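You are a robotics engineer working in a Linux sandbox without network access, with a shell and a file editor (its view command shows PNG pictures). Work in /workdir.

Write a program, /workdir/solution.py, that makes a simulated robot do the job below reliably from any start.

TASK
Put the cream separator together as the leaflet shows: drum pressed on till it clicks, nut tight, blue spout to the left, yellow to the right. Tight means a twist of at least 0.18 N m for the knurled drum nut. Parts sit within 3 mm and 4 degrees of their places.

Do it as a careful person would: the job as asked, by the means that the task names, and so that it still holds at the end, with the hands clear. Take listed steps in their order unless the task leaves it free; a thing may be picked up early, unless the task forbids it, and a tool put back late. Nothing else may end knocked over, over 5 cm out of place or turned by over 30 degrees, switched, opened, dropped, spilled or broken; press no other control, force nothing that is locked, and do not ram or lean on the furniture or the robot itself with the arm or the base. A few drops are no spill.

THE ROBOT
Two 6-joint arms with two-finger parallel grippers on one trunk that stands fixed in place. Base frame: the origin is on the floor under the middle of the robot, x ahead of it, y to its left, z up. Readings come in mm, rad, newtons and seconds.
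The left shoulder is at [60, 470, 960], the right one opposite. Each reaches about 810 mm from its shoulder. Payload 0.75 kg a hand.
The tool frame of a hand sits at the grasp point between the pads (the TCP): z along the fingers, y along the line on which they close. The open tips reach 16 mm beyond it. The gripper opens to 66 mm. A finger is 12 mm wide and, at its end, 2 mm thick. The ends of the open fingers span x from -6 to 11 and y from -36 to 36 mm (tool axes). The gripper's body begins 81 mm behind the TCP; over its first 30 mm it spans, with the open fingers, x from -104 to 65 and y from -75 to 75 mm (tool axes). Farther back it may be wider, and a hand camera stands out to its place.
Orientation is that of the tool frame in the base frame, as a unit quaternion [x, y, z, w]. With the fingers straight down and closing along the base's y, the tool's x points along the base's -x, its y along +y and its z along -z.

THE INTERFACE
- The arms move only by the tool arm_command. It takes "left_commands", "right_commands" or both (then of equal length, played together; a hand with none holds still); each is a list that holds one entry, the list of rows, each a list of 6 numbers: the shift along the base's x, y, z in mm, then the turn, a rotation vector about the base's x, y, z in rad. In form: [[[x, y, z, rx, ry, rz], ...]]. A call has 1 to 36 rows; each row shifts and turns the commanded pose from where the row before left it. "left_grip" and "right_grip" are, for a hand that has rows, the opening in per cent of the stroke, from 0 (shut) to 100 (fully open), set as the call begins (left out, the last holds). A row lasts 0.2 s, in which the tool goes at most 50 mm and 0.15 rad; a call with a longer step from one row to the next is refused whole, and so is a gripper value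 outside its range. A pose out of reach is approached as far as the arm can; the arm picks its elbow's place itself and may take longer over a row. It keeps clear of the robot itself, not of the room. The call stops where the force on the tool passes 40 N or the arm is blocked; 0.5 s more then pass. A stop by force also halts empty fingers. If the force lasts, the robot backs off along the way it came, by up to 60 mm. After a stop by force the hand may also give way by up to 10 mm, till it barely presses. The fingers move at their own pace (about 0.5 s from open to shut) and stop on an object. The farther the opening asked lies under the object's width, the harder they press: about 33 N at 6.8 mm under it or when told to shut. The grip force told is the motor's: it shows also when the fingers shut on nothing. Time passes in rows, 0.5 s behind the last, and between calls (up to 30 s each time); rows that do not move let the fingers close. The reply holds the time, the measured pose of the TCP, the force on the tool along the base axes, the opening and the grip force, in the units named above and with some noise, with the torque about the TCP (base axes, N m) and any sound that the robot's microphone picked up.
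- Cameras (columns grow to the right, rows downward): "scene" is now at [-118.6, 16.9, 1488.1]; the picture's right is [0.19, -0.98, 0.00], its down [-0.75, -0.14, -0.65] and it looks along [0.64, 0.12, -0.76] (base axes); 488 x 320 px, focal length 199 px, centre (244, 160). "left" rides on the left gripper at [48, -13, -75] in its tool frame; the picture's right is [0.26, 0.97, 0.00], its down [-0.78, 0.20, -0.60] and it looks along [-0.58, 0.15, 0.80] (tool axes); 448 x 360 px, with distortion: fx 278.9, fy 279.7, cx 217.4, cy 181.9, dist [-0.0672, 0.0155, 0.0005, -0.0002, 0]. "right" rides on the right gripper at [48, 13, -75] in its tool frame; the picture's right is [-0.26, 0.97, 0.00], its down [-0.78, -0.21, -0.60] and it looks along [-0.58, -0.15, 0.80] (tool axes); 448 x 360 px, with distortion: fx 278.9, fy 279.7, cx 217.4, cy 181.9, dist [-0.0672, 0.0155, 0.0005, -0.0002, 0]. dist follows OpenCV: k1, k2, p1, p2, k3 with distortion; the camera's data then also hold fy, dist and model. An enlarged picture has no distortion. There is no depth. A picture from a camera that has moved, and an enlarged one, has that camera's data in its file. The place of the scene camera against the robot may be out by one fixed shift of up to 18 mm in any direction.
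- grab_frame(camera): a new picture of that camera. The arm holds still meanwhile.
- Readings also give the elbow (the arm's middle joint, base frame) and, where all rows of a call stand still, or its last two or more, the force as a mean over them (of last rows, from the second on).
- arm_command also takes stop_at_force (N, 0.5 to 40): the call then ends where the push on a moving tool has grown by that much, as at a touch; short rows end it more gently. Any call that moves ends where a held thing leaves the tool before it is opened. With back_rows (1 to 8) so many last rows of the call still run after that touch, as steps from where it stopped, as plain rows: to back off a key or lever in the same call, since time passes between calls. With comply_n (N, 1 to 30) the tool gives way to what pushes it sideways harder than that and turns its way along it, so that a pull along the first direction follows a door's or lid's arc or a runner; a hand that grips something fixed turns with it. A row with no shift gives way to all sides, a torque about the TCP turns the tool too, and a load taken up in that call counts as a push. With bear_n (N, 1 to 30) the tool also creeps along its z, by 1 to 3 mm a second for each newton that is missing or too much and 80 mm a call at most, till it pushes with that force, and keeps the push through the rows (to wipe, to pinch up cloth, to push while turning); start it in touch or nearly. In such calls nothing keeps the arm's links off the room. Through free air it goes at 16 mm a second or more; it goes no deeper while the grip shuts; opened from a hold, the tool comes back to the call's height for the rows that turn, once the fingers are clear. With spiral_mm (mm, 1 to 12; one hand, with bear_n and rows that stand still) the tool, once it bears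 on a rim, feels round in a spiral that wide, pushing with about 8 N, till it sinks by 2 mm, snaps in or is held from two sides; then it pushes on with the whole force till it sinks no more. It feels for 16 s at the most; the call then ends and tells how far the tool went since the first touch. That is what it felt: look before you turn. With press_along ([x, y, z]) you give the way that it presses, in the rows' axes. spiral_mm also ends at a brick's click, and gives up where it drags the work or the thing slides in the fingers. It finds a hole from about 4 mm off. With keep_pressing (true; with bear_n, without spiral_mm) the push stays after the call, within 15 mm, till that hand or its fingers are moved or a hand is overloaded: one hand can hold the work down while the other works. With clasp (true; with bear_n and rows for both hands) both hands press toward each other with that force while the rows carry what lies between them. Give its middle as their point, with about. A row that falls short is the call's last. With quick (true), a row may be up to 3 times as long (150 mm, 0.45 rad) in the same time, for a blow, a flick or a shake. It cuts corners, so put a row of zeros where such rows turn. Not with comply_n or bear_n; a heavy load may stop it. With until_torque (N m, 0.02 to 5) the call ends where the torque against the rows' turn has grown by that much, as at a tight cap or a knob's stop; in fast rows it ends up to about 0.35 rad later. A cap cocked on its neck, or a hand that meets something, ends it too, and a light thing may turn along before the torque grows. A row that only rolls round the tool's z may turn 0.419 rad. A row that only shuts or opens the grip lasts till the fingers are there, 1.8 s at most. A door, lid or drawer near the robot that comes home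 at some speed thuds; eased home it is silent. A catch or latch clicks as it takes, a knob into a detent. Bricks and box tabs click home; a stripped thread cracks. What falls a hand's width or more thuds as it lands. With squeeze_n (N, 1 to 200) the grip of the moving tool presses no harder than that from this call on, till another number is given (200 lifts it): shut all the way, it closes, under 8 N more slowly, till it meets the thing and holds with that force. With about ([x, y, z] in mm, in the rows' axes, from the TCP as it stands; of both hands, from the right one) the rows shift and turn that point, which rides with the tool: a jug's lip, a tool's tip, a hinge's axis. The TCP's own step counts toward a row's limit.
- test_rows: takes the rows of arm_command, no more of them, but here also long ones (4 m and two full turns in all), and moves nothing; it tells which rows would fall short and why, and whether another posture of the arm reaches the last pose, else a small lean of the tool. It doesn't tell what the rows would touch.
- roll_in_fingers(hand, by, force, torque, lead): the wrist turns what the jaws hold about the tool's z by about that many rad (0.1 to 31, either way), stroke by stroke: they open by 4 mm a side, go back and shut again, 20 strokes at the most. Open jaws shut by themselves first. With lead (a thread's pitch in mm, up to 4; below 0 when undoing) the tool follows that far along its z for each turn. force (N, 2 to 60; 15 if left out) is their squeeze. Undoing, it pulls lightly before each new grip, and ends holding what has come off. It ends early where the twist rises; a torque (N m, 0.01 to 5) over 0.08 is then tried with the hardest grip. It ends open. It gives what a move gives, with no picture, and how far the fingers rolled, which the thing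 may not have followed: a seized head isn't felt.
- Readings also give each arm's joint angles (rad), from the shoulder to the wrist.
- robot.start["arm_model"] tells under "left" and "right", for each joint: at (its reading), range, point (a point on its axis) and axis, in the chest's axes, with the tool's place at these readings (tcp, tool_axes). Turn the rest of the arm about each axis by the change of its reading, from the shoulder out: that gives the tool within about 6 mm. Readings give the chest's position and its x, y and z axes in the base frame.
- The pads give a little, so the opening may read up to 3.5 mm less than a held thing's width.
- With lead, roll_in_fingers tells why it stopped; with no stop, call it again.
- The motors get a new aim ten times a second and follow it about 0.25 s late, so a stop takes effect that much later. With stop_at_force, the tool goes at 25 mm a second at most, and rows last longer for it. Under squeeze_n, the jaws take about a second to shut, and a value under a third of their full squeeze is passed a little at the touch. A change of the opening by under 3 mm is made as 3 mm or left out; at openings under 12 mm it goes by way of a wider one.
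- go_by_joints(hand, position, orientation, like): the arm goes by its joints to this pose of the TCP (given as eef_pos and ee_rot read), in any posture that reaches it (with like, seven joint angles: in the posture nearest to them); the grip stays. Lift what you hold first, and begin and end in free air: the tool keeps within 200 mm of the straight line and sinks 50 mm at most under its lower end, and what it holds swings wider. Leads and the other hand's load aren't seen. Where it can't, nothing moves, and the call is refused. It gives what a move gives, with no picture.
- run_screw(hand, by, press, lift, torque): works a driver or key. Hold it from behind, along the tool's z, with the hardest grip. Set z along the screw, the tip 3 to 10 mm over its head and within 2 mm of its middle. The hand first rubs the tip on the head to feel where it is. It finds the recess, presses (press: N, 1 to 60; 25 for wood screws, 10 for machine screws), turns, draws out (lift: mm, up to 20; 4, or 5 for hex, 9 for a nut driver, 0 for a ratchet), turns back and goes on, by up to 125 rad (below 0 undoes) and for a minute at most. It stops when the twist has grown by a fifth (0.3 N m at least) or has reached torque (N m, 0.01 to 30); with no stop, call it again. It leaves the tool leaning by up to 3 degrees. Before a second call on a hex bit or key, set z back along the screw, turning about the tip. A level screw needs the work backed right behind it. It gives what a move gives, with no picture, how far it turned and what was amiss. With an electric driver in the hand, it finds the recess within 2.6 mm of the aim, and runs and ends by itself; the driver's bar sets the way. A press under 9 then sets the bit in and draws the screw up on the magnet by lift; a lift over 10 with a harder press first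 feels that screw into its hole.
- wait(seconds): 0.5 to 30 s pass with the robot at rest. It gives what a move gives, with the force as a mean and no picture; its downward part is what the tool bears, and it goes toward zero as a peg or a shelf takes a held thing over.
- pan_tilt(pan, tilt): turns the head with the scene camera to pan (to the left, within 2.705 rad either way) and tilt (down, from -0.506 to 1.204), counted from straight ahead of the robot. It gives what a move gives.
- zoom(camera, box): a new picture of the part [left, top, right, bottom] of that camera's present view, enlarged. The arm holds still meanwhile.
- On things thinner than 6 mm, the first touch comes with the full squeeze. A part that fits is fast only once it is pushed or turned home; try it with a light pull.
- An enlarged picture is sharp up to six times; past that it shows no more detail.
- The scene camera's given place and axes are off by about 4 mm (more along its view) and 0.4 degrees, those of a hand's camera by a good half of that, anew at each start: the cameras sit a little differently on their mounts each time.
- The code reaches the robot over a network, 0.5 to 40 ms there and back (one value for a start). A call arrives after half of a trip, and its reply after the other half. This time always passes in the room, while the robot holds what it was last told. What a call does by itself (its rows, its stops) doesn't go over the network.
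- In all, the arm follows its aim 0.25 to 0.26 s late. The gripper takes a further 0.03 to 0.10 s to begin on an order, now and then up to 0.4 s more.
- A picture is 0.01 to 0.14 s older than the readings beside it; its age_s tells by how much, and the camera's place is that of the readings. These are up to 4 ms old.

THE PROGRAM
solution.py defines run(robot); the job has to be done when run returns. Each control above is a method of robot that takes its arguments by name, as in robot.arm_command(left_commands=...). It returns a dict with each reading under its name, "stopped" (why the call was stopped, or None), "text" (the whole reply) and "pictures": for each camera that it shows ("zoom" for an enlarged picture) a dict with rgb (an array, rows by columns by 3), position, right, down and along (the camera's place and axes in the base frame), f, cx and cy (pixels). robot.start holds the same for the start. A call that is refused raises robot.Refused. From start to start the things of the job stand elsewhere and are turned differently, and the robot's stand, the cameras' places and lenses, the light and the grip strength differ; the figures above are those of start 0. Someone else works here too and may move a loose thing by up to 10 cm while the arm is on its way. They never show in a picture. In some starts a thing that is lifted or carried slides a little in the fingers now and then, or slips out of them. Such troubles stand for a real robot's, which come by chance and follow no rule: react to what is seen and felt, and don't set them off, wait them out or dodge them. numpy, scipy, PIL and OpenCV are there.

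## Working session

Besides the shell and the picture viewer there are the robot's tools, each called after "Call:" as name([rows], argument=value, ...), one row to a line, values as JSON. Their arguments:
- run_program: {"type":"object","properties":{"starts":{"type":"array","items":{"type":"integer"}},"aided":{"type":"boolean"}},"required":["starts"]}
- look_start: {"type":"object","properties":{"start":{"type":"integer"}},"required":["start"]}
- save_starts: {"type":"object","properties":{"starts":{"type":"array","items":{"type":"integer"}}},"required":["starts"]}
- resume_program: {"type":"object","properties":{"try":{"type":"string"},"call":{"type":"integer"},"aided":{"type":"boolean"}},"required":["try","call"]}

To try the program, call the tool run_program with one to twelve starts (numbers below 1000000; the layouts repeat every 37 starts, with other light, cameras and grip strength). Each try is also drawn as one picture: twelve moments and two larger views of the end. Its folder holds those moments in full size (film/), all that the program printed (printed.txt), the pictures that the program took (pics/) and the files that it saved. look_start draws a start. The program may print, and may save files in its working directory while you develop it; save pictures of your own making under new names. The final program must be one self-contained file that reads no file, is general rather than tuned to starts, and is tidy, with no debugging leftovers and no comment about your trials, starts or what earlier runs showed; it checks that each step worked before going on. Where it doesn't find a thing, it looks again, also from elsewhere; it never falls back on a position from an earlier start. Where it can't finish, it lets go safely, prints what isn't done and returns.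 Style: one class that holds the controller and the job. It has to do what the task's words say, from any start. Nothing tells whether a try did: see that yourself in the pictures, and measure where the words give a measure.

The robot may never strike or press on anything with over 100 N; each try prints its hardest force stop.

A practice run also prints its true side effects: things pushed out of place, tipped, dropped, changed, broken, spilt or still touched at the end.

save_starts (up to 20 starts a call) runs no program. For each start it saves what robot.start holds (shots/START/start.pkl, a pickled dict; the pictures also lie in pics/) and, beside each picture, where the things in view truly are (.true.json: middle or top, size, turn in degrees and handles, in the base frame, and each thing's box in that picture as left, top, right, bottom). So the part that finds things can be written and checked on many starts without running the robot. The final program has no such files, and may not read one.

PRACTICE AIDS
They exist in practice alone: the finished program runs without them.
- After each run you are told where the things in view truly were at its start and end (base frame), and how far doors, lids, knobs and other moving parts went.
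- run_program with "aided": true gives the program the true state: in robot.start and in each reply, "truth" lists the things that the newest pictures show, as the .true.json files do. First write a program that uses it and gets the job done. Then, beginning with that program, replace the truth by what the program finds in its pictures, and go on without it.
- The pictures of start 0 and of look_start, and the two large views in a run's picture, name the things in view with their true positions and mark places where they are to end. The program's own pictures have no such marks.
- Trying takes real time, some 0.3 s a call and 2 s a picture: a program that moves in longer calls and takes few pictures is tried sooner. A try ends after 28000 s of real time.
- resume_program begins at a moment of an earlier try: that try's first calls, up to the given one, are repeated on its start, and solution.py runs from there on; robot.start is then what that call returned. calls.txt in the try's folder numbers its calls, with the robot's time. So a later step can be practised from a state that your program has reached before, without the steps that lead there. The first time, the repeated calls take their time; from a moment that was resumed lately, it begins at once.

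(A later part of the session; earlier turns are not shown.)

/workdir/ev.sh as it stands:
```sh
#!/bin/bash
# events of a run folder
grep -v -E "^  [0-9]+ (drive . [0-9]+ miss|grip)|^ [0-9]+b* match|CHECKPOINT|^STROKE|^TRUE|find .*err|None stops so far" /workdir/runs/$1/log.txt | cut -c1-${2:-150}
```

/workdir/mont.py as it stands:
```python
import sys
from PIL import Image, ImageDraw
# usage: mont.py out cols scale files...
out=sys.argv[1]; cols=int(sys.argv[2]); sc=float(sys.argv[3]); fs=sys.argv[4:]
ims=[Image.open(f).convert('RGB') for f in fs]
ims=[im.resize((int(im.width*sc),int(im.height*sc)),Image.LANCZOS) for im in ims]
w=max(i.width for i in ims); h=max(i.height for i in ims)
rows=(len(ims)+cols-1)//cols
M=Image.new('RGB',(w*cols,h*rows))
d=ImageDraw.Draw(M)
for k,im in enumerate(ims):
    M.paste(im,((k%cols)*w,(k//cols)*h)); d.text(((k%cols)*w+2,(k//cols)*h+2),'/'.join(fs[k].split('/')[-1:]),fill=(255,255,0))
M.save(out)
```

```bash
cd /workdir; awk '/PLAN cover/{f=1} f' runs/043_start83/log.txt | grep -v "None stops" | cut -c1-200 | head -80
```

```text
PLAN cover left w35 tilt 38->38 final True cost 1.2 0.0s
CHECKPOINT cov153 call 154
  155 drive r 3 miss [-0.4 -0.1 -1.9|-0.1 -0.1 0.4] F [3 1 2] w39.8 
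  156 grip l 53 -> 53.0 f0.0
  157 drive l 9 miss [0.8 -1.8 0.8|-0.1 -0.2 -0.2] F [2 0 2] w53.0 
 0158 match cover q0.83 L:cov83/269 (-134.6 -129.5 0.5 tilt 0.0 0.0) err[-0.5 -0.5  0.6] tt0
  159 drive l 4 miss [0.6 -0.0 0.7|0.1 0.0 -0.1] F [-4  9  1] w53.0 
 0160 match cover q0.86 L:cov86/296 (-134.7 -129.4 0.6 tilt 0.1 0.1) err[-0.7 -0.4  0.7] tt0
  161 drive l 3 miss [-0.1 1.1 -1.2|0.1 0.1 0.0] F [-6 10  1] w53.0 
 0162 match cover q0.84 L:cov84/316 (-134.8 -129.4 0.7 tilt 0.2 0.1) err[-0.8 -0.4  0.8] tt0
  163 drive l 1 miss [0.2 0.1 0.3|-0.1 -0.0 0.1] F [-2  5  0] w53.0 
  164 grip l 0 -> 33.9 f32.6
  165 drive l 2 miss [-0.2 0.6 -4.8|0.3 0.3 -0.0] F [-1  1 -4] w33.9 
 0166 match cover q0.85 L:cov85/250 (-136.3 -128.7 10.1 tilt 0.7 -0.1) err[-1.  -0.7  1.2] tt1
   !167 arm_command stopped in row 8 (left hand): the held thing left the tool; the commanded pose is now the measured one stopped in row 8 (left hand): the held thing left the tool; the commanded pos
  167 drive l 15 FAILED miss [-45.8 -60.7 -26.9|0.1 0.8 -3.3] F [-6  9 -2] w0.0 
 167 TRAVEL False
 167 BRING False
  168 grip l 53 -> 52.8 f0.0
  169 drive l 6 miss [1.0 -1.0 -4.6|0.1 0.1 0.1] F [ 5 -8  1] w52.8 
 0174 match cover q0.24 S:cov40/74 L:mot28,dru30,cov11/149 R: S:nut25,cov38/59 R: (0.0 -0.1 118.0 tilt 0.0 0.0) err[ 74.   89.9 112. ] tt13
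 0174b match cover q0.24 S:cov44/65 L:mot35,cov7/137 R: S:nut25,cov44/50 R: (0.0 -0.4 117.6 tilt 0.4 1.6) err[ 74.2  90.2 111.6] tt13
 0174bb match cover q0.33 S:cov46/87 L:mot34,dru49,cov19/118 R: S:nut25,cov40/66 R: (-0.4 0.4 111.8 tilt 8.2 4.9) err[ 76.8  92.3 105.5] tt13
TRANSFER cover False 
TRUE cover [-74. -90.   6.] yaw -100.0 tilt 13 foot [-2. 58.] motor [515.0, -25.0, 820.0] -90.0
 180 ASTRAY ['cover', 'nut'] [('nut', np.float64(0.22), 38)]
  181 drive l 3 miss [-0.8 0.2 -3.0|-0.0 -0.3 -0.2] F [4 0 2] w52.8 
 187 ASTRAY ['cover', 'nut'] [('nut', np.float64(0.24), 38)]
 187 find cover 0.0 3s  
 187 find nut 0.0 0s  
  188 grip l 66 -> 66.0 f0.1
  189 drive l 3 miss [-0.3 -0.3 -2.5|0.1 0.1 0.0] F [-6  7 -2] w66.0 
 0190 match motor q0.82 L:mot82/172 (0.0 0.0 0.0 tilt 0.0 0.0) err[0.  0.  0.2] tt0
 190 find cover 0.0 2s  
  191 drive l 3 miss [0.3 -0.5 -0.2|-0.0 0.3 -0.2] F [3 0 2] w66.0 
  192 grip r 66 -> 65.8 f0.0
  193 drive r 3 miss [0.2 0.8 -0.5|0.5 0.1 0.1] F [-4 -5 -2] w65.8 
 0194 match motor q0.80 R:mot80/176 (0.0 0.0 0.0 tilt 0.0 0.0) err[0.  0.  0.2] tt0
 194 find cover 0.0 2s  
  195 drive r 3 miss [-1.8 -1.4 0.8|-0.1 0.2 0.0] F [3 0 2] w65.8 
  196 drive l 3 miss [0.7 -0.0 -1.5|0.1 -0.0 0.1] F [-2  2 -1] w66.0 
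 0197 match motor q0.65 L:mot65/97,dru36 (0.0 0.0 0.0 tilt 0.0 0.0) err[0.  0.  0.2] tt0
 197 find cover 0.0 2s  
  198 drive l 3 miss [0.1 -2.2 -1.8|0.0 -0.2 0.1] F [3 0 1] w66.0 
  199 drive r 3 miss [-1.0 2.5 -2.0|-0.0 0.0 0.0] F [-4 -6 -2] w65.8 
 0200 match motor q0.93 R:mot93/97 (0.0 0.0 0.0 tilt 0.0 0.0) err[0.  0.  0.2] tt0
 200 find cover 0.0 2s  
  201 drive r 3 miss [-1.7 0.1 0.1|0.1 0.4 0.1] F [3 0 2] w65.8 
  202 drive l 3 miss [1.6 0.1 -1.9|0.4 -0.2 0.0] F [-3  7 -2] w66.0 
 0203 match motor q0.85 L:mot85/38 (0.0 0.0 0.0 tilt 0.0 0.0) err[0.  0.  0.2] tt0
 203 find cover 0.0 2s  
  204 drive l 3 miss [1.5 -0.3 -2.0|-0.1 -0.1 -0.1] F [ 3 -1  2] w66.0 
  205 drive r 3 miss [-0.1 -0.1 -2.4|-0.2 0.4 -0.2] F [ 0 -1  0] w65.8 
 0206 match motor q0.77 R:mot77/70 (0.0 0.0 0.0 tilt 0.0 0.0) err[0.  0.  0.2] tt0
 206 find cover 0.0 2s  
  207 drive r 3 miss [0.4 1.0 -0.4|0.1 -0.1 0.2] F [ 0  0 -1] w65.8 
  208 drive l 3 miss [0.0 1.6 0.3|0.1 -0.1 0.2] F [-2  5 -2] w66.0 
 0209 match motor q0.71 L:mot71/85,blu39 (0.0 0.0 0.0 tilt 0.0 0.0) err[0.  0.  0.2] tt0
 209 find cover 0.0 2s  
  210 drive l 3 miss [-0.4 -0.8 0.7|-0.2 -0.1 -0.3] F [3 0 3] w66.0 
  211 drive r 3 miss [-1.1 1.7 0.4|0.2 -0.1 0.1] F [-2 -6 -1] w65.8 
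 0212 match motor q0.78 R:mot78/86 (0.0 0.0 0.0 tilt 0.0 0.0) err[0.  0.  0.2] tt0
 212 find cover 0.0 2s  
  213 drive r 3 miss [-0.5 -1.3 -0.4|-0.0 0.3 0.0] F [4 0 2] w65.8 
 213 SEARCH_FOR False
  214 drive l 3 miss [-1.6 0.1 -0.1|-0.0 -0.0 0.0] F [-6  6 -2] w66.0 
 0215 match motor q0.81 L:mot81/172 (0.0 0.0 0.0 tilt 0.0 0.0) err[0.  0.  0.2] tt0
 215 find nut 0.0 0s  
  216 drive l 3 miss [0.5 -1.6 0.7|-0.1 -0.1 -0.1] F [3 0 2] w66.0 
  217 drive r 3 miss [-2.5 1.9 2.3|-0.1 -0.1 -0.1] F [-5 -4 -2] w65.8 
 0218 match motor q0.83 R:mot83/171 (0.0 0.0 0.0 tilt 0.0 0.0) err[0.  0.  0.2] tt0
 218 find nut 0.0 0s  
  219 drive r 3 miss [1.4 -0.7 -0.3|-0.2 0.0 -0.1] F [3 0 3] w65.8 
  220 drive l 3 miss [0.9 1.1 -1.2|0.2 0.0 0.2] F [-3  3 -2] w66.0 
 0221 match motor q0.64 L:mot64/91,dru40 (0.0 0.0 0.0 tilt 0.0 0.0) err[0.  0.  0.2] tt0
 221 find nut 0.0 0s  
  222 drive l 3 miss [-0.8 -1.3 1.5|-0.1 -0.1 -0.2] F [3 0 3] w66.0 
  223 drive r 3 miss [-0.4 -0.9 2.7|0.3 -0.1 -0.2] F [-4 -5 -1] w65.8 
 0224 match motor q0.92 R:mot92/100 (0.0 0.0 0.0 tilt 0.0 0.0) err[0.  0.  0.2] tt0
 224 find nut 0.0 0s  
```

```bash
cd /workdir; for s in 70 72 102 104 94 95; do echo "=== $s"; ./ev.sh 043_start$s 140 | grep -v -E "final True cost|TRANSFER .* True \[|heard: snap|PRESS True|find leaflet"; done
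```

```text
=== 70
PLAN stopper left w44 tilt 55->55 final False cost 14.2 4.5s
   !512 arm_command stopped in row 3 (right hand): the held thing left the tool; the commanded pose is now the measured one stopped in row 3
HEADING 0.0
PLAN stopper left w44 tilt 50->50 final False cost 17.1 1.4s
PLAN stopper left w44 tilt 55->55 final False cost 13.8 1.4s
PLAN blue spout right w3 tilt 0->0 final False cost 9.0 0.5s
TRANSFER blue spout True 
 1006 PUT_BACK None
TRANSFER float 0.0 
PLAN bowl left w4 tilt 0->0 final False cost 8.5 0.4s
TRANSFER bowl True 
PLAN stopper left w44 tilt 50->50 final False cost 18.4 1.5s
TRANSFER stopper True 
INSPECT []
EST blu[ 0.8 -0.2]179.8 yel[ 0.5 -0.1]0.2 cha[0.5 0.1] flo[0.4 0.1] bow[0.9 1. ] sto[1.2 1. ]-90.6
TRU blu[1. 1.]180/886 yel[1. 0.]0/912 cha[1. 1.]-25/943 flo[0. 1.]162/949 bow[1. 1.]-119/1000 sto[1. 2.]-91/1018 motor [565.0, -75.0] -90.0
END calls 1252 real 3346s sim 1481s cpu 97s {'grab_frame': (144, 71), 'arm_command': (688, 2916), 'pan_tilt': (1, 1), 'zoom': (402, 178), 'w
=== 72
 40 APPROACH False
TRANSFER drum False 
 46 ASTRAY ['drum'] []
 53 ASTRAY ['drum'] []
HEADING 0.3
 771 LOWER False
 772 SETTLE False
 777 SETTLE False
 782 SETTLE False
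 787 SETTLE False
 804 SETTLE False
INSPECT []
EST blu[0.5 1.2]-179.9 yel[0.4 1.4]1.7 cha[-0.2  1.6] flo[-0.2  1.2] bow[-0.7  0.7] sto[-0.5  1. ]89.6
TRU blu[0. 2.]-180/886 yel[1. 2.]2/912 cha[-1.  2.]-107/943 flo[1. 4.]94/949 bow[-1.  1.]179/1000 sto[-1.  2.]-91/1018 motor [516.0, -75.0] 
END calls 970 real 2310s sim 1033s cpu 82s {'wait': (14, 13), 'arm_command': (460, 1908), 'grab_frame': (79, 36), 'zoom': (416, 196), 'pan_t
=== 102
PLAN stopper left w44 tilt 45->45 final False cost 16.7 12.0s
 40 APPROACH False
TRANSFER drum False 
 46 ASTRAY ['drum'] []
 53 ASTRAY ['drum'] []
HEADING 0.1
PLAN stopper left w44 tilt 45->45 final False cost 16.4 1.8s
PLAN blue spout right w3 tilt 0->0 final False cost 9.1 0.5s
TRANSFER blue spout True 
PLAN float left w43 tilt 0->0 final False cost 8.8 0.3s
TRANSFER float True 
PLAN bowl left w4 tilt 0->0 final False cost 8.7 0.3s
TRANSFER bowl True 
PLAN stopper left w44 tilt 45->45 final False cost 15.2 1.6s
TRANSFER stopper True 
INSPECT []
EST blu[ 0.7 -0.1]179.6 yel[ 0.1 -0.2]-0.1 cha[-0.5 -0.7] flo[ 0.  -0.9] bow[-1.5 -0.9] sto[-0.4 -0.8]89.8
TRU blu[1. 1.]180/886 yel[0. 0.]0/912 cha[-1.  0.]-37/943 flo[ 0. -1.]-43/949 bow[-1. -1.]-151/1000 sto[-2.  0.]-91/1018 motor [565.0, -77.0
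END calls 1055 real 2517s sim 1155s cpu 86s {'arm_command': (539, 2138), 'zoom': (407, 170), 'wait': (17, 15), 'pan_tilt': (1, 1), 'grab_fra
=== 104
PLAN stopper left w44 tilt 50->50 final False cost 14.9 8.7s
   !531 arm_command stopped in row 14 (right hand): the held thing left the tool; the commanded pose is now the measured one stopped in row 
  531 drive r 14 FAILED miss [5.2 3.4 10.5|1.2 -1.2 -0.4] F [1 1 1] w0.0 {'push': 0, 'learn': False}
   !560 arm_command stopped in row 14 (right hand): the held thing left the tool; the commanded pose is now the measured one stopped in row 
  560 drive r 19 FAILED miss [3.9 1.8 11.4|1.4 -1.0 21.1] F [-1  0  1] w0.0 {'push': 0, 'learn': False}
HEADING 0.0
PLAN stopper left w44 tilt 55->55 final False cost 15.3 1.7s
PLAN float left w43 tilt 0->0 final False cost 8.3 0.3s
TRANSFER float True 
PLAN bowl left w4 tilt 8->8 final False cost 8.2 0.3s
TRANSFER bowl True 
PLAN stopper left w44 tilt 55->55 final False cost 14.3 1.6s
TRANSFER stopper True 
INSPECT ['bowl', 'stopper']
EST blu[ 1.  -0.1]178.9 yel[ 0.4 -0.4]-1.7 cha[-0.4 -0.7] flo[-2.1 -1. ] bow[-1.8 -1.2] sto[-1.8 -1.1]89.6
TRU blu[2. 1.]179/886 yel[-1.  0.]-2/912 cha[ 0. -1.]-104/943 flo[2. 0.]58/949 bow[-1. -1.]132/1000 sto[-2. -1.]90/1018 motor [513.0, -124.0
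INSPECT []
EST blu[1.  0.3]179.0 yel[0.7 1.2]-0.8 cha[0.  0.9] flo[-1.7  0.1] bow[-0.2 -0.4] sto[-0.  -0.4]91.0
TRU blu[2. 1.]179/886 yel[0. 2.]-1/912 cha[0. 1.]-101/943 flo[2. 1.]61/949 bow[0. 0.]134/1000 sto[0. 0.]92/1018 motor [513.0, -124.0] -90.0
END calls 1275 real 3193s sim 1449s cpu 103s {'pan_tilt': (1, 1), 'wait': (19, 24), 'arm_command': (639, 2734), 'zoom': (484, 201), 'grab_fr
=== 94
HEADING 0.1
PLAN blue spout right w3 tilt 15->15 final False cost 10.7 0.5s
TRANSFER blue spout True 
PLAN chamber left w3 tilt 0->0 final False cost 9.9 0.3s
TRANSFER chamber True 
PLAN bowl left w4 tilt 0->0 final False cost 11.0 0.6s
TRANSFER bowl True 
 1101 SETTLE False
 1106 SETTLE False
 1111 SETTLE False
 1116 ALIGN False
 1116 INSERT False
 1119 PUT_BACK None
TRANSFER bowl False 
 1146 SETTLE False
INSPECT []
EST blu[-0.9 -0.6]-179.4 yel[-0.1 -0.5]0.3 cha[-0.8 -0.7] flo[ 1.1 -2.4] bow[ 0. -1.] sto[-0.4 -0.8]49.7
TRU blu[-2.  0.]-179/886 yel[0. 0.]0/912 cha[-1.  0.]-89/943 flo[-3.  0.]-160/949 bow[-1. -1.]-171/1000 sto[-1.  0.]-130/1018 motor [616.0, 
END calls 1325 real 3431s sim 1494s cpu 98s {'grab_frame': (158, 83), 'zoom': (434, 214), 'arm_command': (714, 2951), 'pan_tilt': (1, 1), 'w
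=== 95
PLAN stopper left w44 tilt 35->35 final False cost 11.9 2.8s
 485 ASTRAY ['float'] [('flo', np.float64(0.27), 78)]
 491 ASTRAY ['float'] [('flo', np.float64(0.26), 78)]
HEADING -0.3
PLAN stopper left w44 tilt 35->35 final False cost 11.8 1.6s
PLAN blue spout right w3 tilt 0->0 final False cost 8.9 0.4s
TRANSFER blue spout True 
INSPECT ['bowl', 'stopper']
EST blu[0.1 0.3]179.8 yel[0.5 0.7]0.8 cha[1.1 0.9] flo[3.  1.6] bow[1.8 1.2] sto[1.6 1.4]89.9
TRU blu[0. 1.]180/886 yel[0. 1.]1/912 cha[0. 1.]-103/943 flo[2. 1.]109/949 bow[1. 1.]161/1000 sto[1. 1.]-90/1018 motor [516.0, -25.0] -90.0
INSPECT ['stopper']
EST blu[0.7 0.4]-179.2 yel[1.5 0.1]2.0 cha[ 1.3 -0.9] flo[ 3.6 -0.3] bow[ 1.5 -1.5] sto[ 1.8 -1.3]90.3
TRU blu[0. 1.]-179/886 yel[2. 0.]2/912 cha[ 1. -1.]-102/943 flo[2. 0.]111/949 bow[ 1. -2.]162/1000 sto[ 1. -2.]-89/1018 motor [516.0, -25.0]
INSPECT ['bowl']
EST blu[0.7 0.5]-179.2 yel[ 1.4 -0. ]2.1 cha[ 1.2 -1.1] flo[ 3.5 -0.5] bow[ 1.5 -1.7] sto[ 1.2 -1.6]91.9
TRU blu[0. 1.]-179/886 yel[2. 0.]2/912 cha[ 1. -1.]-102/943 flo[2. 0.]111/949 bow[ 1. -2.]162/1000 sto[ 0. -2.]-89/1018 motor [516.0, -25.0]
INSPECT []
EST blu[ 0.5 -0.5]-179.0 yel[ 1.1 -1.2]1.9 cha[ 1.4 -1.2] flo[ 3.2 -0.2] bow[ 1.6 -0.3] sto[ 2.2 -0.2]92.7
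TRU blu[0. 0.]-179/886 yel[ 2. -1.]2/912 cha[ 1. -1.]-101/943 flo[ 2. -1.]111/949 bow[ 1. -1.]163/1000 sto[1. 0.]-88/1018 motor [516.0, -25.
END calls 1103 real 2421s sim 1113s cpu 97s {'zoom': (459, 199), 'pan_tilt': (1, 1), 'grab_frame': (114, 52), 'wait': (16, 13), 'arm_command
```

```bash
cd /workdir; awk '/PLAN float/{f=1} f' runs/043_start72/log.txt | grep -v "None stops" | cut -c1-230 | sed -n 22,150p
```

```text
  702 drive l 1 miss [0.4 0.4 0.8|0.0 -0.4 -0.2] F [-4  7  0] w41.3 
 0707 match float q0.76 S: L:cha44,flo81/203 R:boa48,flo75/138 S: R:sto49,flo62/64 (0.6 0.0 194.0 tilt -0.5 0.1) err[0.5 0.  0.5] tt1
  708 drive l 2 miss [-0.4 1.5 -3.4|0.6 0.3 0.1] F [-1  1  2] w41.3 {'push': 2, 'learn': False}
 0713 match float q0.84 S: L:flo81/93 R:flo91/95 S: R:flo75/45 (-0.9 2.3 180.1 tilt 0.5 -0.7) err[ 1.2  0.1 -0.3] tt0
  714 drive l 1 miss [-0.3 0.5 -0.1|0.1 0.4 0.1] F [0 1 2] w41.3 {'learn': False}
  715 drive l 1 miss [-0.1 0.5 -2.0|0.2 0.2 0.1] F [ 0  0 -3] w41.3 
  716 drive l 1 miss [0.1 0.1 1.3|0.1 0.3 0.1] F [-2  1 -3] w41.3 
  717 grip l 57 -> 57.3 f0.1
  718 drive l 6 miss [0.6 0.2 -2.5|0.1 0.1 0.1] F [ 6 -7  0] w57.3 
 0723 match float q0.88 S:flo94/41 L:flo90/225 R:flo87/175 S:flo87/25 R:flo81/79 (-0.1 -0.1 180.3 tilt 0.2 -0.1) err[ 1.  -0.1  0.8] tt0
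TRANSFER float True [0.26 0.26 0.2  0.  ]
TRUE float [ -1.   -0.  179.5] yaw 89.0 tilt 0 foot [180. 203.] motor [516.0, -75.0, 820.0] -90.0
PLAN bowl left w4 tilt 45->45 final True cost 3.5 0.2s
CHECKPOINT bow729 call 730
  731 drive r 3 miss [-0.1 0.8 0.3|-0.0 0.3 0.3] F [ 3 -1  2] w65.9 
  732 grip l 30 -> 30.4 f0.0
  733 drive l 14 miss [1.0 -0.7 -0.1|0.2 0.2 0.1] F [ 0 -2  2] w30.4 
 0734 match bowl q0.75 L:bow75/145 (14.6 298.4 -0.0 tilt -0.3 -0.3) err[-0.6  0.2 -0. ] tt0
  735 drive l 4 miss [-1.0 0.6 -0.7|0.3 0.3 0.0] F [-4  3  2] w30.4 
 0736 match bowl q0.77 L:bow77/91 (14.6 298.3 -0.1 tilt -0.4 -0.3) err[-0.7  0.  -0.1] tt0
  737 drive l 3 miss [0.6 0.5 -0.2|0.1 0.1 0.3] F [-4  4  2] w30.4 
 0738 match bowl q0.65 L:bow65/74 (14.8 298.3 -0.1 tilt -0.4 -0.5) err[-0.6 -0.1 -0.1] tt0
  739 grip l 0 -> 4.3 f32.7
  740 drive l 2 miss [-1.7 0.4 -6.7|-0.2 0.6 0.4] F [ 1 -2 -6] w4.3 
 0741 match bowl q0.70 L:bow70/21 (10.9 298.1 6.7 tilt -0.5 -0.3) err[ 0.5 -0.1 -0.3] tt0
  742 drive l 23 miss [1.2 2.3 -1.0|0.2 -0.0 0.3] F [-6  6 -3] w4.3 
  743 drive r 3 miss [0.6 -1.9 1.8|0.5 -0.2 -0.0] F [-7 -2 -2] w65.9 
  744 drive l 1 miss [1.0 2.0 -6.9|0.7 0.3 0.5] F [ 10 -11   0] w4.3 
  745 drive l 2 miss [1.2 1.7 -7.0|0.7 0.3 0.5] F [-4  6 -4] w4.3 
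  746 drive l 2 miss [-0.2 1.8 -6.4|0.8 0.7 0.3] F [-8  9 -6] w4.3 
  747 drive l 2 miss [-0.4 1.0 -6.3|1.0 0.8 -0.2] F [-8 10 -6] w4.3 
  748 drive l 2 miss [-0.7 0.7 -8.7|0.9 0.6 -0.2] F [ 5 -5 -2] w4.3 
  749 drive l 2 miss [-0.5 0.0 -6.2|0.6 0.5 -0.2] F [ 4 -4 -3] w4.3 
 0754 match bowl q0.69 S:bow73/203 L:bow50/21 R:bow65/226 S:cha50,bow74/152 R:sto49,bow66/212 (-0.7 1.5 204.8 tilt 0.7 0.0) err[ 0.8 -0.5 -0.2] tt0
  755 drive l 1 miss [-0.4 0.1 1.0|0.0 0.1 0.0] F [-6  6 -4] w4.3 
 0760 match bowl q0.66 S:bow73/202 L:bow69/21 R:cha49,bow56/221 S:bow73/147 R:cha44,bow66/211 (-0.8 1.2 210.9 tilt 0.3 -0.1) err[ 0.5 -0.9  0.9] tt0
  761 drive l 2 miss [-0.2 -0.8 -4.3|0.3 0.4 0.0] F [ 6 -7  6] w3.5 {'push': 2, 'learn': False}
 0766 match bowl q0.14 S:cha4,bow21/164 L:bow10/21 R:yel24,cha31,bow4/198 S:cha9,bow32/136 R:yel7,cha26,bow5/188 (-1.2 0.2 195.4 tilt 0.4 -0.1) err[-1.9  4.1 -9.6] tt6
 0766b match bowl q0.68 S:cha31,bow78/164 L:bow83/28 R:yel38,cha31,bow54/196 S:cha33,bow77/126 R:cha34,bow65/187 (5.0 -6.0 205.1 tilt -5.5 1.3) err[-0.  -1.1 -0.1] tt6
 0771 match bowl q0.68 S:blu43,bow79/158 L:bow85/29 R:yel42,bow54/187 S:bow76/124 R:bow63/178 (5.2 -6.1 205.0 tilt -5.5 1.3) err[ 0.1 -1.2 -0.2] tt6
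 771 LOWER False
  772 drive l 1 miss [0.3 1.0 -1.7|0.4 -0.1 -0.1] F [-7  8 -5] w3.5 
 772 SETTLE False
 0777 match bowl q0.24 S:blu44,bow25/170 L:bow8/29 R:cha28,bow18/208 S:bow37/128 R:cha25,bow23/196 (5.5 -4.6 211.2 tilt -5.6 0.8) err[ 2.4 -3.   9. ] tt2
 0777b match bowl q0.69 S:blu43,bow71/182 L:bow85/33 R:bow62/184 S:bow74/144 R:bow66/177 (-0.5 -3.6 202.0 tilt 0.0 2.1) err[ 0.6 -1.1 -0.1] tt2
 777 SETTLE False
 0782 match bowl q0.69 S:blu44,bow73/183 L:bow86/34 R:bow60/181 S:bow74/144 R:bow66/172 (-0.4 -3.7 202.0 tilt 0.1 2.1) err[ 0.7 -0.2 -0.1] tt2
 782 SETTLE False
 0787 match bowl q0.68 S:blu46,bow71/183 L:bow86/34 R:bow58/181 S:bow75/144 R:bow65/172 (-0.4 -3.7 202.0 tilt 0.1 2.1) err[ 0.7 -0.2 -0. ] tt2
 787 SETTLE False
 0792 match bowl q0.69 S:blu48,bow72/183 L:bow92/33 R:bow59/181 S:bow75/143 R:bow66/172 (-0.3 -3.8 202.1 tilt 0.1 2.1) err[ 0.7 -0.2  0. ] tt2
 0797 match bowl q0.68 S:blu47,bow71/183 L:bow92/33 R:bow60/181 S:bow75/142 R:bow64/172 (-0.4 -3.8 202.1 tilt 0.2 2.1) err[ 0.8 -0.3  0. ] tt2
  798 drive l 1 miss [0.2 0.5 1.4|-0.4 -0.1 0.3] F [-5  7 -4] w3.5 
  799 drive l 1 miss [0.2 0.5 -0.0|0.0 -0.0 0.1] F [-6  8 -4] w3.5 
 0804 match bowl q0.65 S:bow68/177 L:bow81/34 R:cha45,bow59/192 S:bow72/141 R:bow59/182 (-2.7 -0.6 200.5 tilt 0.1 0.0) err[ 0.4 -0.6  0.5] tt0
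 804 SETTLE False
  805 grip l 30 -> 29.6 f0.1
  806 drive l 6 miss [-1.0 -1.9 2.5|-0.3 -0.5 0.0] F [  8 -10   4] w29.6 
 0811 match bowl q0.69 S:bow75/252 L:bow71/201 R:bow61/215 S:bow75/185 R:bow63/206 (-2.5 -0.6 200.2 tilt 0.1 0.1) err[ 0.6 -0.5  0.2] tt0
TRANSFER bowl True [1.79 0.17 0.16 0.  ]
TRUE bowl [ -3.   0. 200.] yaw 178.0 tilt 0 foot [200. 284.] motor [516.0, -75.0, 820.0] -90.0
PLAN bowl right w4 tilt 22->23 final True cost 0.3 0.1s
CHECKPOINT bow817 call 818
  819 drive l 3 miss [1.5 -0.3 3.8|-0.0 -0.4 -0.0] F [3 0 3] w29.6 
  820 grip r 30 -> 30.0 f0.0
  821 drive r 9 miss [-0.9 1.1 -0.5|-0.0 -0.1 0.1] F [6 7 3] w30.0 
 0822 match bowl q0.84 R:bow84/170 (-2.7 -0.3 200.2 tilt 0.1 -0.0) err[ 0.4 -0.4  0.2] tt0
  823 drive r 4 miss [0.0 -0.8 1.2|0.2 -0.1 -0.3] F [1 1 2] w30.0 
 0824 match bowl q0.79 R:bow79/158 (-2.7 -0.3 200.2 tilt 0.0 -0.0) err[ 0.4 -0.3  0.2] tt0
  825 drive r 3 miss [0.8 -0.8 0.9|0.2 -0.1 -0.3] F [0 0 2] w30.0 
 0826 match bowl q0.80 R:bow80/126 (-2.7 -0.2 200.2 tilt 0.1 -0.1) err[ 0.3 -0.3  0.2] tt0
  827 drive r 1 miss [-0.2 0.7 0.2|0.1 0.2 0.1] F [-5 -6 -3] w30.0 
  828 grip l 66 -> 65.5 f0.1
  829 drive l 3 miss [-0.1 -0.1 2.0|-0.1 -0.2 -0.1] F [-7  4 -2] w65.5 
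  830 grip r 0 -> 2.7 f33.0
 0835 match bowl q0.67 S:yel47,cha31,bow67/178 L:yel21,bow59/182 R:bow74/72 S:cha37,bow73/153 L:bow66/173 (0.2 6.2 201.7 tilt -0.2 0.7) err[-0.  -0.3  0.7] tt1
  836 drive r 2 miss [-0.6 1.6 -0.8|0.1 0.0 0.3] F [6 7 3] w2.7 {'learn': False}
  837 drive r 1 miss [0.8 1.5 0.4|0.2 -0.1 0.1] F [7 6 3] w2.7 
  838 drive r 1 miss [-0.3 0.7 0.3|0.2 -0.1 -0.1] F [8 7 2] w2.7 
  839 drive r 1 miss [-0.3 0.7 0.3|0.3 -0.1 0.1] F [-4 -3  1] w2.7 
 0844 match bowl q0.68 S:mot46,bow64/177 L:cha34,bow65/166 R:bow75/74 S:bow71/156 L:sto45,bow72/158 (-1.5 0.9 201.2 tilt -0.4 -0.2) err[ 0.2 -0.3  0.2] tt1
  845 drive r 1 miss [-0.3 0.7 0.2|0.1 -0.2 0.1] F [-3 -3  0] w2.7 
  846 drive r 1 miss [-0.2 0.7 0.2|0.1 -0.2 0.1] F [-3 -3  0] w2.7 
  847 drive r 1 miss [-0.2 0.7 0.2|0.1 -0.1 -0.0] F [-4 -4 -1] w2.7 
 0852 match bowl q0.69 S:bow64/181 L:bow69/165 R:bow79/70 S:bow66/158 L:sto46,bow73/158 (-2.0 0.0 200.8 tilt -0.2 -0.1) err[-0.2 -0.1  0.8] tt0
  853 drive r 1 miss [-1.8 -0.4 0.2|-0.0 0.0 0.3] F [-6 -5  0] w2.7 
  854 drive r 1 miss [-1.1 0.1 0.3|0.0 0.1 -0.2] F [-6 -6 -1] w2.7 
  855 drive r 1 miss [-0.7 0.4 0.5|0.1 0.2 -0.2] F [-6 -5  0] w2.7 
  856 drive r 1 miss [-0.7 0.4 0.5|0.1 0.2 -0.2] F [1 4 1] w2.7 
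  857 grip r 30 -> 29.6 f0.0
  858 drive r 6 miss [1.1 -1.5 -2.9|-0.5 0.1 0.0] F [ 2  1 -3] w29.6 
 0863 match bowl q0.74 S:bow71/234 L:bow69/185 R:bow83/170 S:bow75/187 L:bow73/178 (-1.2 -0.2 200.3 tilt 0.2 -0.2) err[ 0.9 -0.3  0.3] tt0
TRANSFER bowl True [0.92 0.26 0.25 0.  ]
TRUE bowl [ -2.   0. 200.] yaw 179.0 tilt 0 foot [200. 284.] motor [516.0, -75.0, 820.0] -90.0
PLAN stopper right w12 tilt 80->80 final True cost 11.8 1.8s
CHECKPOINT sto869 call 870
  871 drive l 3 miss [2.7 -0.2 2.7|-0.1 0.1 -0.3] F [3 0 2] w65.5 
  872 drive r 42 miss [0.1 -0.5 2.4|0.8 -0.8 0.7] F [-6 -1  3] w29.6 
 0873 match stopper q0.58 R:sto91/15,sto58/43 (121.3 -8.1 -8.2 tilt 0.2 -0.2 yaw 92.2) err[ 0.5 -0.3 -0.1] tt0
  874 drive r 5 miss [0.8 0.4 2.5|0.8 -0.7 0.6] F [-8 -2  2] w29.6 
 0875 match stopper q0.83/0.68 R:sto83/19,sto68/51 (121.4 -8.2 -8.2 tilt 0.3 -0.1 yaw 92.1) err[ 0.6 -0.3 -0.1] tt0
  876 drive r 3 miss [-0.1 0.2 2.9|0.7 -0.7 0.4] F [-9 -3  3] w29.6 
 0877 match stopper q0.75/0.66 R:sto75/20,sto66/56 (121.5 -8.2 -8.1 tilt 0.4 0.1 yaw 92.1) err[ 0.8 -0.1  0. ] tt0
  878 drive r 1 miss [-0.5 -1.2 -1.7|0.2 -0.1 0.1] F [ 9  3 -5] w29.6 
  879 drive r 1 miss [-0.0 -1.0 -1.4|-0.1 0.2 -0.0] F [ 0  0 -4] w29.6 
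  880 drive r 1 miss [0.5 -0.2 0.8|-0.1 -0.0 0.2] F [ 1  0 -2] w29.6 
  881 grip r 0 -> 10.9 f32.7
  882 drive r 1 miss [-0.2 0.1 -2.5|-0.1 0.1 0.1] F [ 8  3 -1] w10.9 
  883 drive r 1 miss [-0.4 0.1 -2.3|-0.1 0.1 0.1] F [2 1 1] w10.9 
  884 drive r 1 miss [-0.3 0.1 -2.0|-0.1 0.1 0.1] F [4 2 1] w10.9 
  885 drive r 1 miss [-0.6 0.1 -1.4|0.1 0.1 0.2] F [ 6  2 -4] w10.9 
  886 drive r 2 miss [0.3 -0.4 1.0|0.3 -0.2 -0.3] F [10  2 -4] w10.9 
  887 drive r 2 miss [-0.1 -0.1 0.5|-0.0 -0.3 0.1] F [ 9  2 -6] w10.9 
 0888 match stopper q0.72/0.63 R:blu47,sto72/21,sto63/21 (124.3 -21.1 13.7 tilt 0.3 1.6 yaw 79.7) err[ 0.6 -2.7 -0.3] tt0
  889 drive r 51 miss [-1.1 0.9 2.5|-0.1 -0.1 -0.0] F [1 0 2] w10.9 
  890 drive l 3 miss [0.2 0.7 1.9|-0.2 0.2 0.5] F [-6  4 -3] w65.5 
 0893 match bowl q0.66 S:mot49,bow72/345 L:bow56/245,sto36,sto8 R:bow70/33,sto23 (-0.7 -0.4 199.8 tilt -0.1 -0.1) err[ 1.3 -0.4 -0.2] tt0
  894 drive r 2 miss [-0.7 -0.3 0.9|-0.1 -0.4 0.1] F [-2  0  2] w10.9 
  895 drive r 1 miss [-0.9 -0.3 -0.4|-0.2 0.0 0.2] F [-5 -2 -1] w10.9 
  896 drive r 1 miss [-0.4 -0.3 -0.4|-0.2 0.2 -0.0] F [-4 -2 -1] w10.9 
 0901 match stopper q0.51/0.34 S:sto73/80,sto75/30 L:sto24/96,sto5/54 R:sto84/21,sto13/21 S:sto68/42,sto90/16 L:sto34/43,sto26/22 (-2.1 -0.9 229.7 tilt 0.1 0.3 yaw 90.1) err[-1.  -0.7  1.8] tt1
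 0901b match stopper q0.64/0.60 S:sto78/80,sto64/32 L:sto53/94,sto51/55 R:sto89/19,sto71/25 S:sto69/42,sto88/17 L:sto45/43,sto43/22 (0.0 -1.2 227.8 tilt 0.4 0.2 yaw 91.2) err[ 1.4 -1.  -0.1] tt1
  902 drive r 1 miss [0.8 0.1 -0.9|0.1 0.2 -0.0] F [7 2 0] w10.9 
  903 drive r 1 miss [0.4 0.0 0.3|0.2 0.1 -0.0] F [ 5  3 -1] w10.9 
 0908 match stopper q0.63/0.68 S:sto78/80,sto81/30 L:sto54/96,sto61/52 R:sto94/19,sto73/24 S:sto68/42,sto82/17 L:sto41/45,sto47/21 (-0.7 -0.3 231.5 tilt 0.1 -0.2 yaw 90.0) err[ 1.4 -0.4 -0.4] tt0
  909 drive r 3 miss [0.7 -1.5 11.2|1.4 -0.5 -0.3] F [ 0 -2 11] w10.9 {'push': 4, 'learn': False}
 0914 match stopper q0.67/0.66 S:sto81/77,sto85/30 L:sto51/66,sto62/56 R:sto85/19,sto67/24 S:sto74/38,sto63/17 L:sto50/33,sto52/20 (0.2 0.4 220.3 tilt -0.3 -1.2 yaw 89.9) err[ 0.9 -0.8 -0.6] tt1
  915 drive r 2 miss [0.5 -2.3 8.5|1.2 -0.1 -0.3] F [-1 -1 15] w10.9 {'push': 12, 'learn': False}
 0920 match stopper q0.72/0.64 S:sto82/75,sto75/30 L:sto55/60,sto60/56 R:sto89/18,sto72/24 S:sto79/36,sto74/17 L:sto55/27,sto42/20 (0.2 0.8 217.5 tilt -0.0 -1.3 yaw 89.9) err[ 1.2 -0.3 -0.4] tt1
```

```bash
cd /workdir; ls runs/043_start83/ov | grep -E "^01[789]"; python mont.py v/a.png 3 0.75 runs/043_start83/ov/0187_astray.jpg runs/043_start83/ov/0200_right.jpg runs/043_start83/ov/0206_right.jpg
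```

```text
0174.pkl
0174_left.jpg
0174_right.jpg
0174_scene.jpg
0174b.pkl
0174b_left.jpg
0174b_right.jpg
0174b_scene.jpg
0174bb.pkl
0174bb_left.jpg
0174bb_right.jpg
0174bb_scene.jpg
0180_astray.jpg
0187_astray.jpg
0190.pkl
0190_left.jpg
0194.pkl
0194_right.jpg
0197.pkl
0197_left.jpg
```

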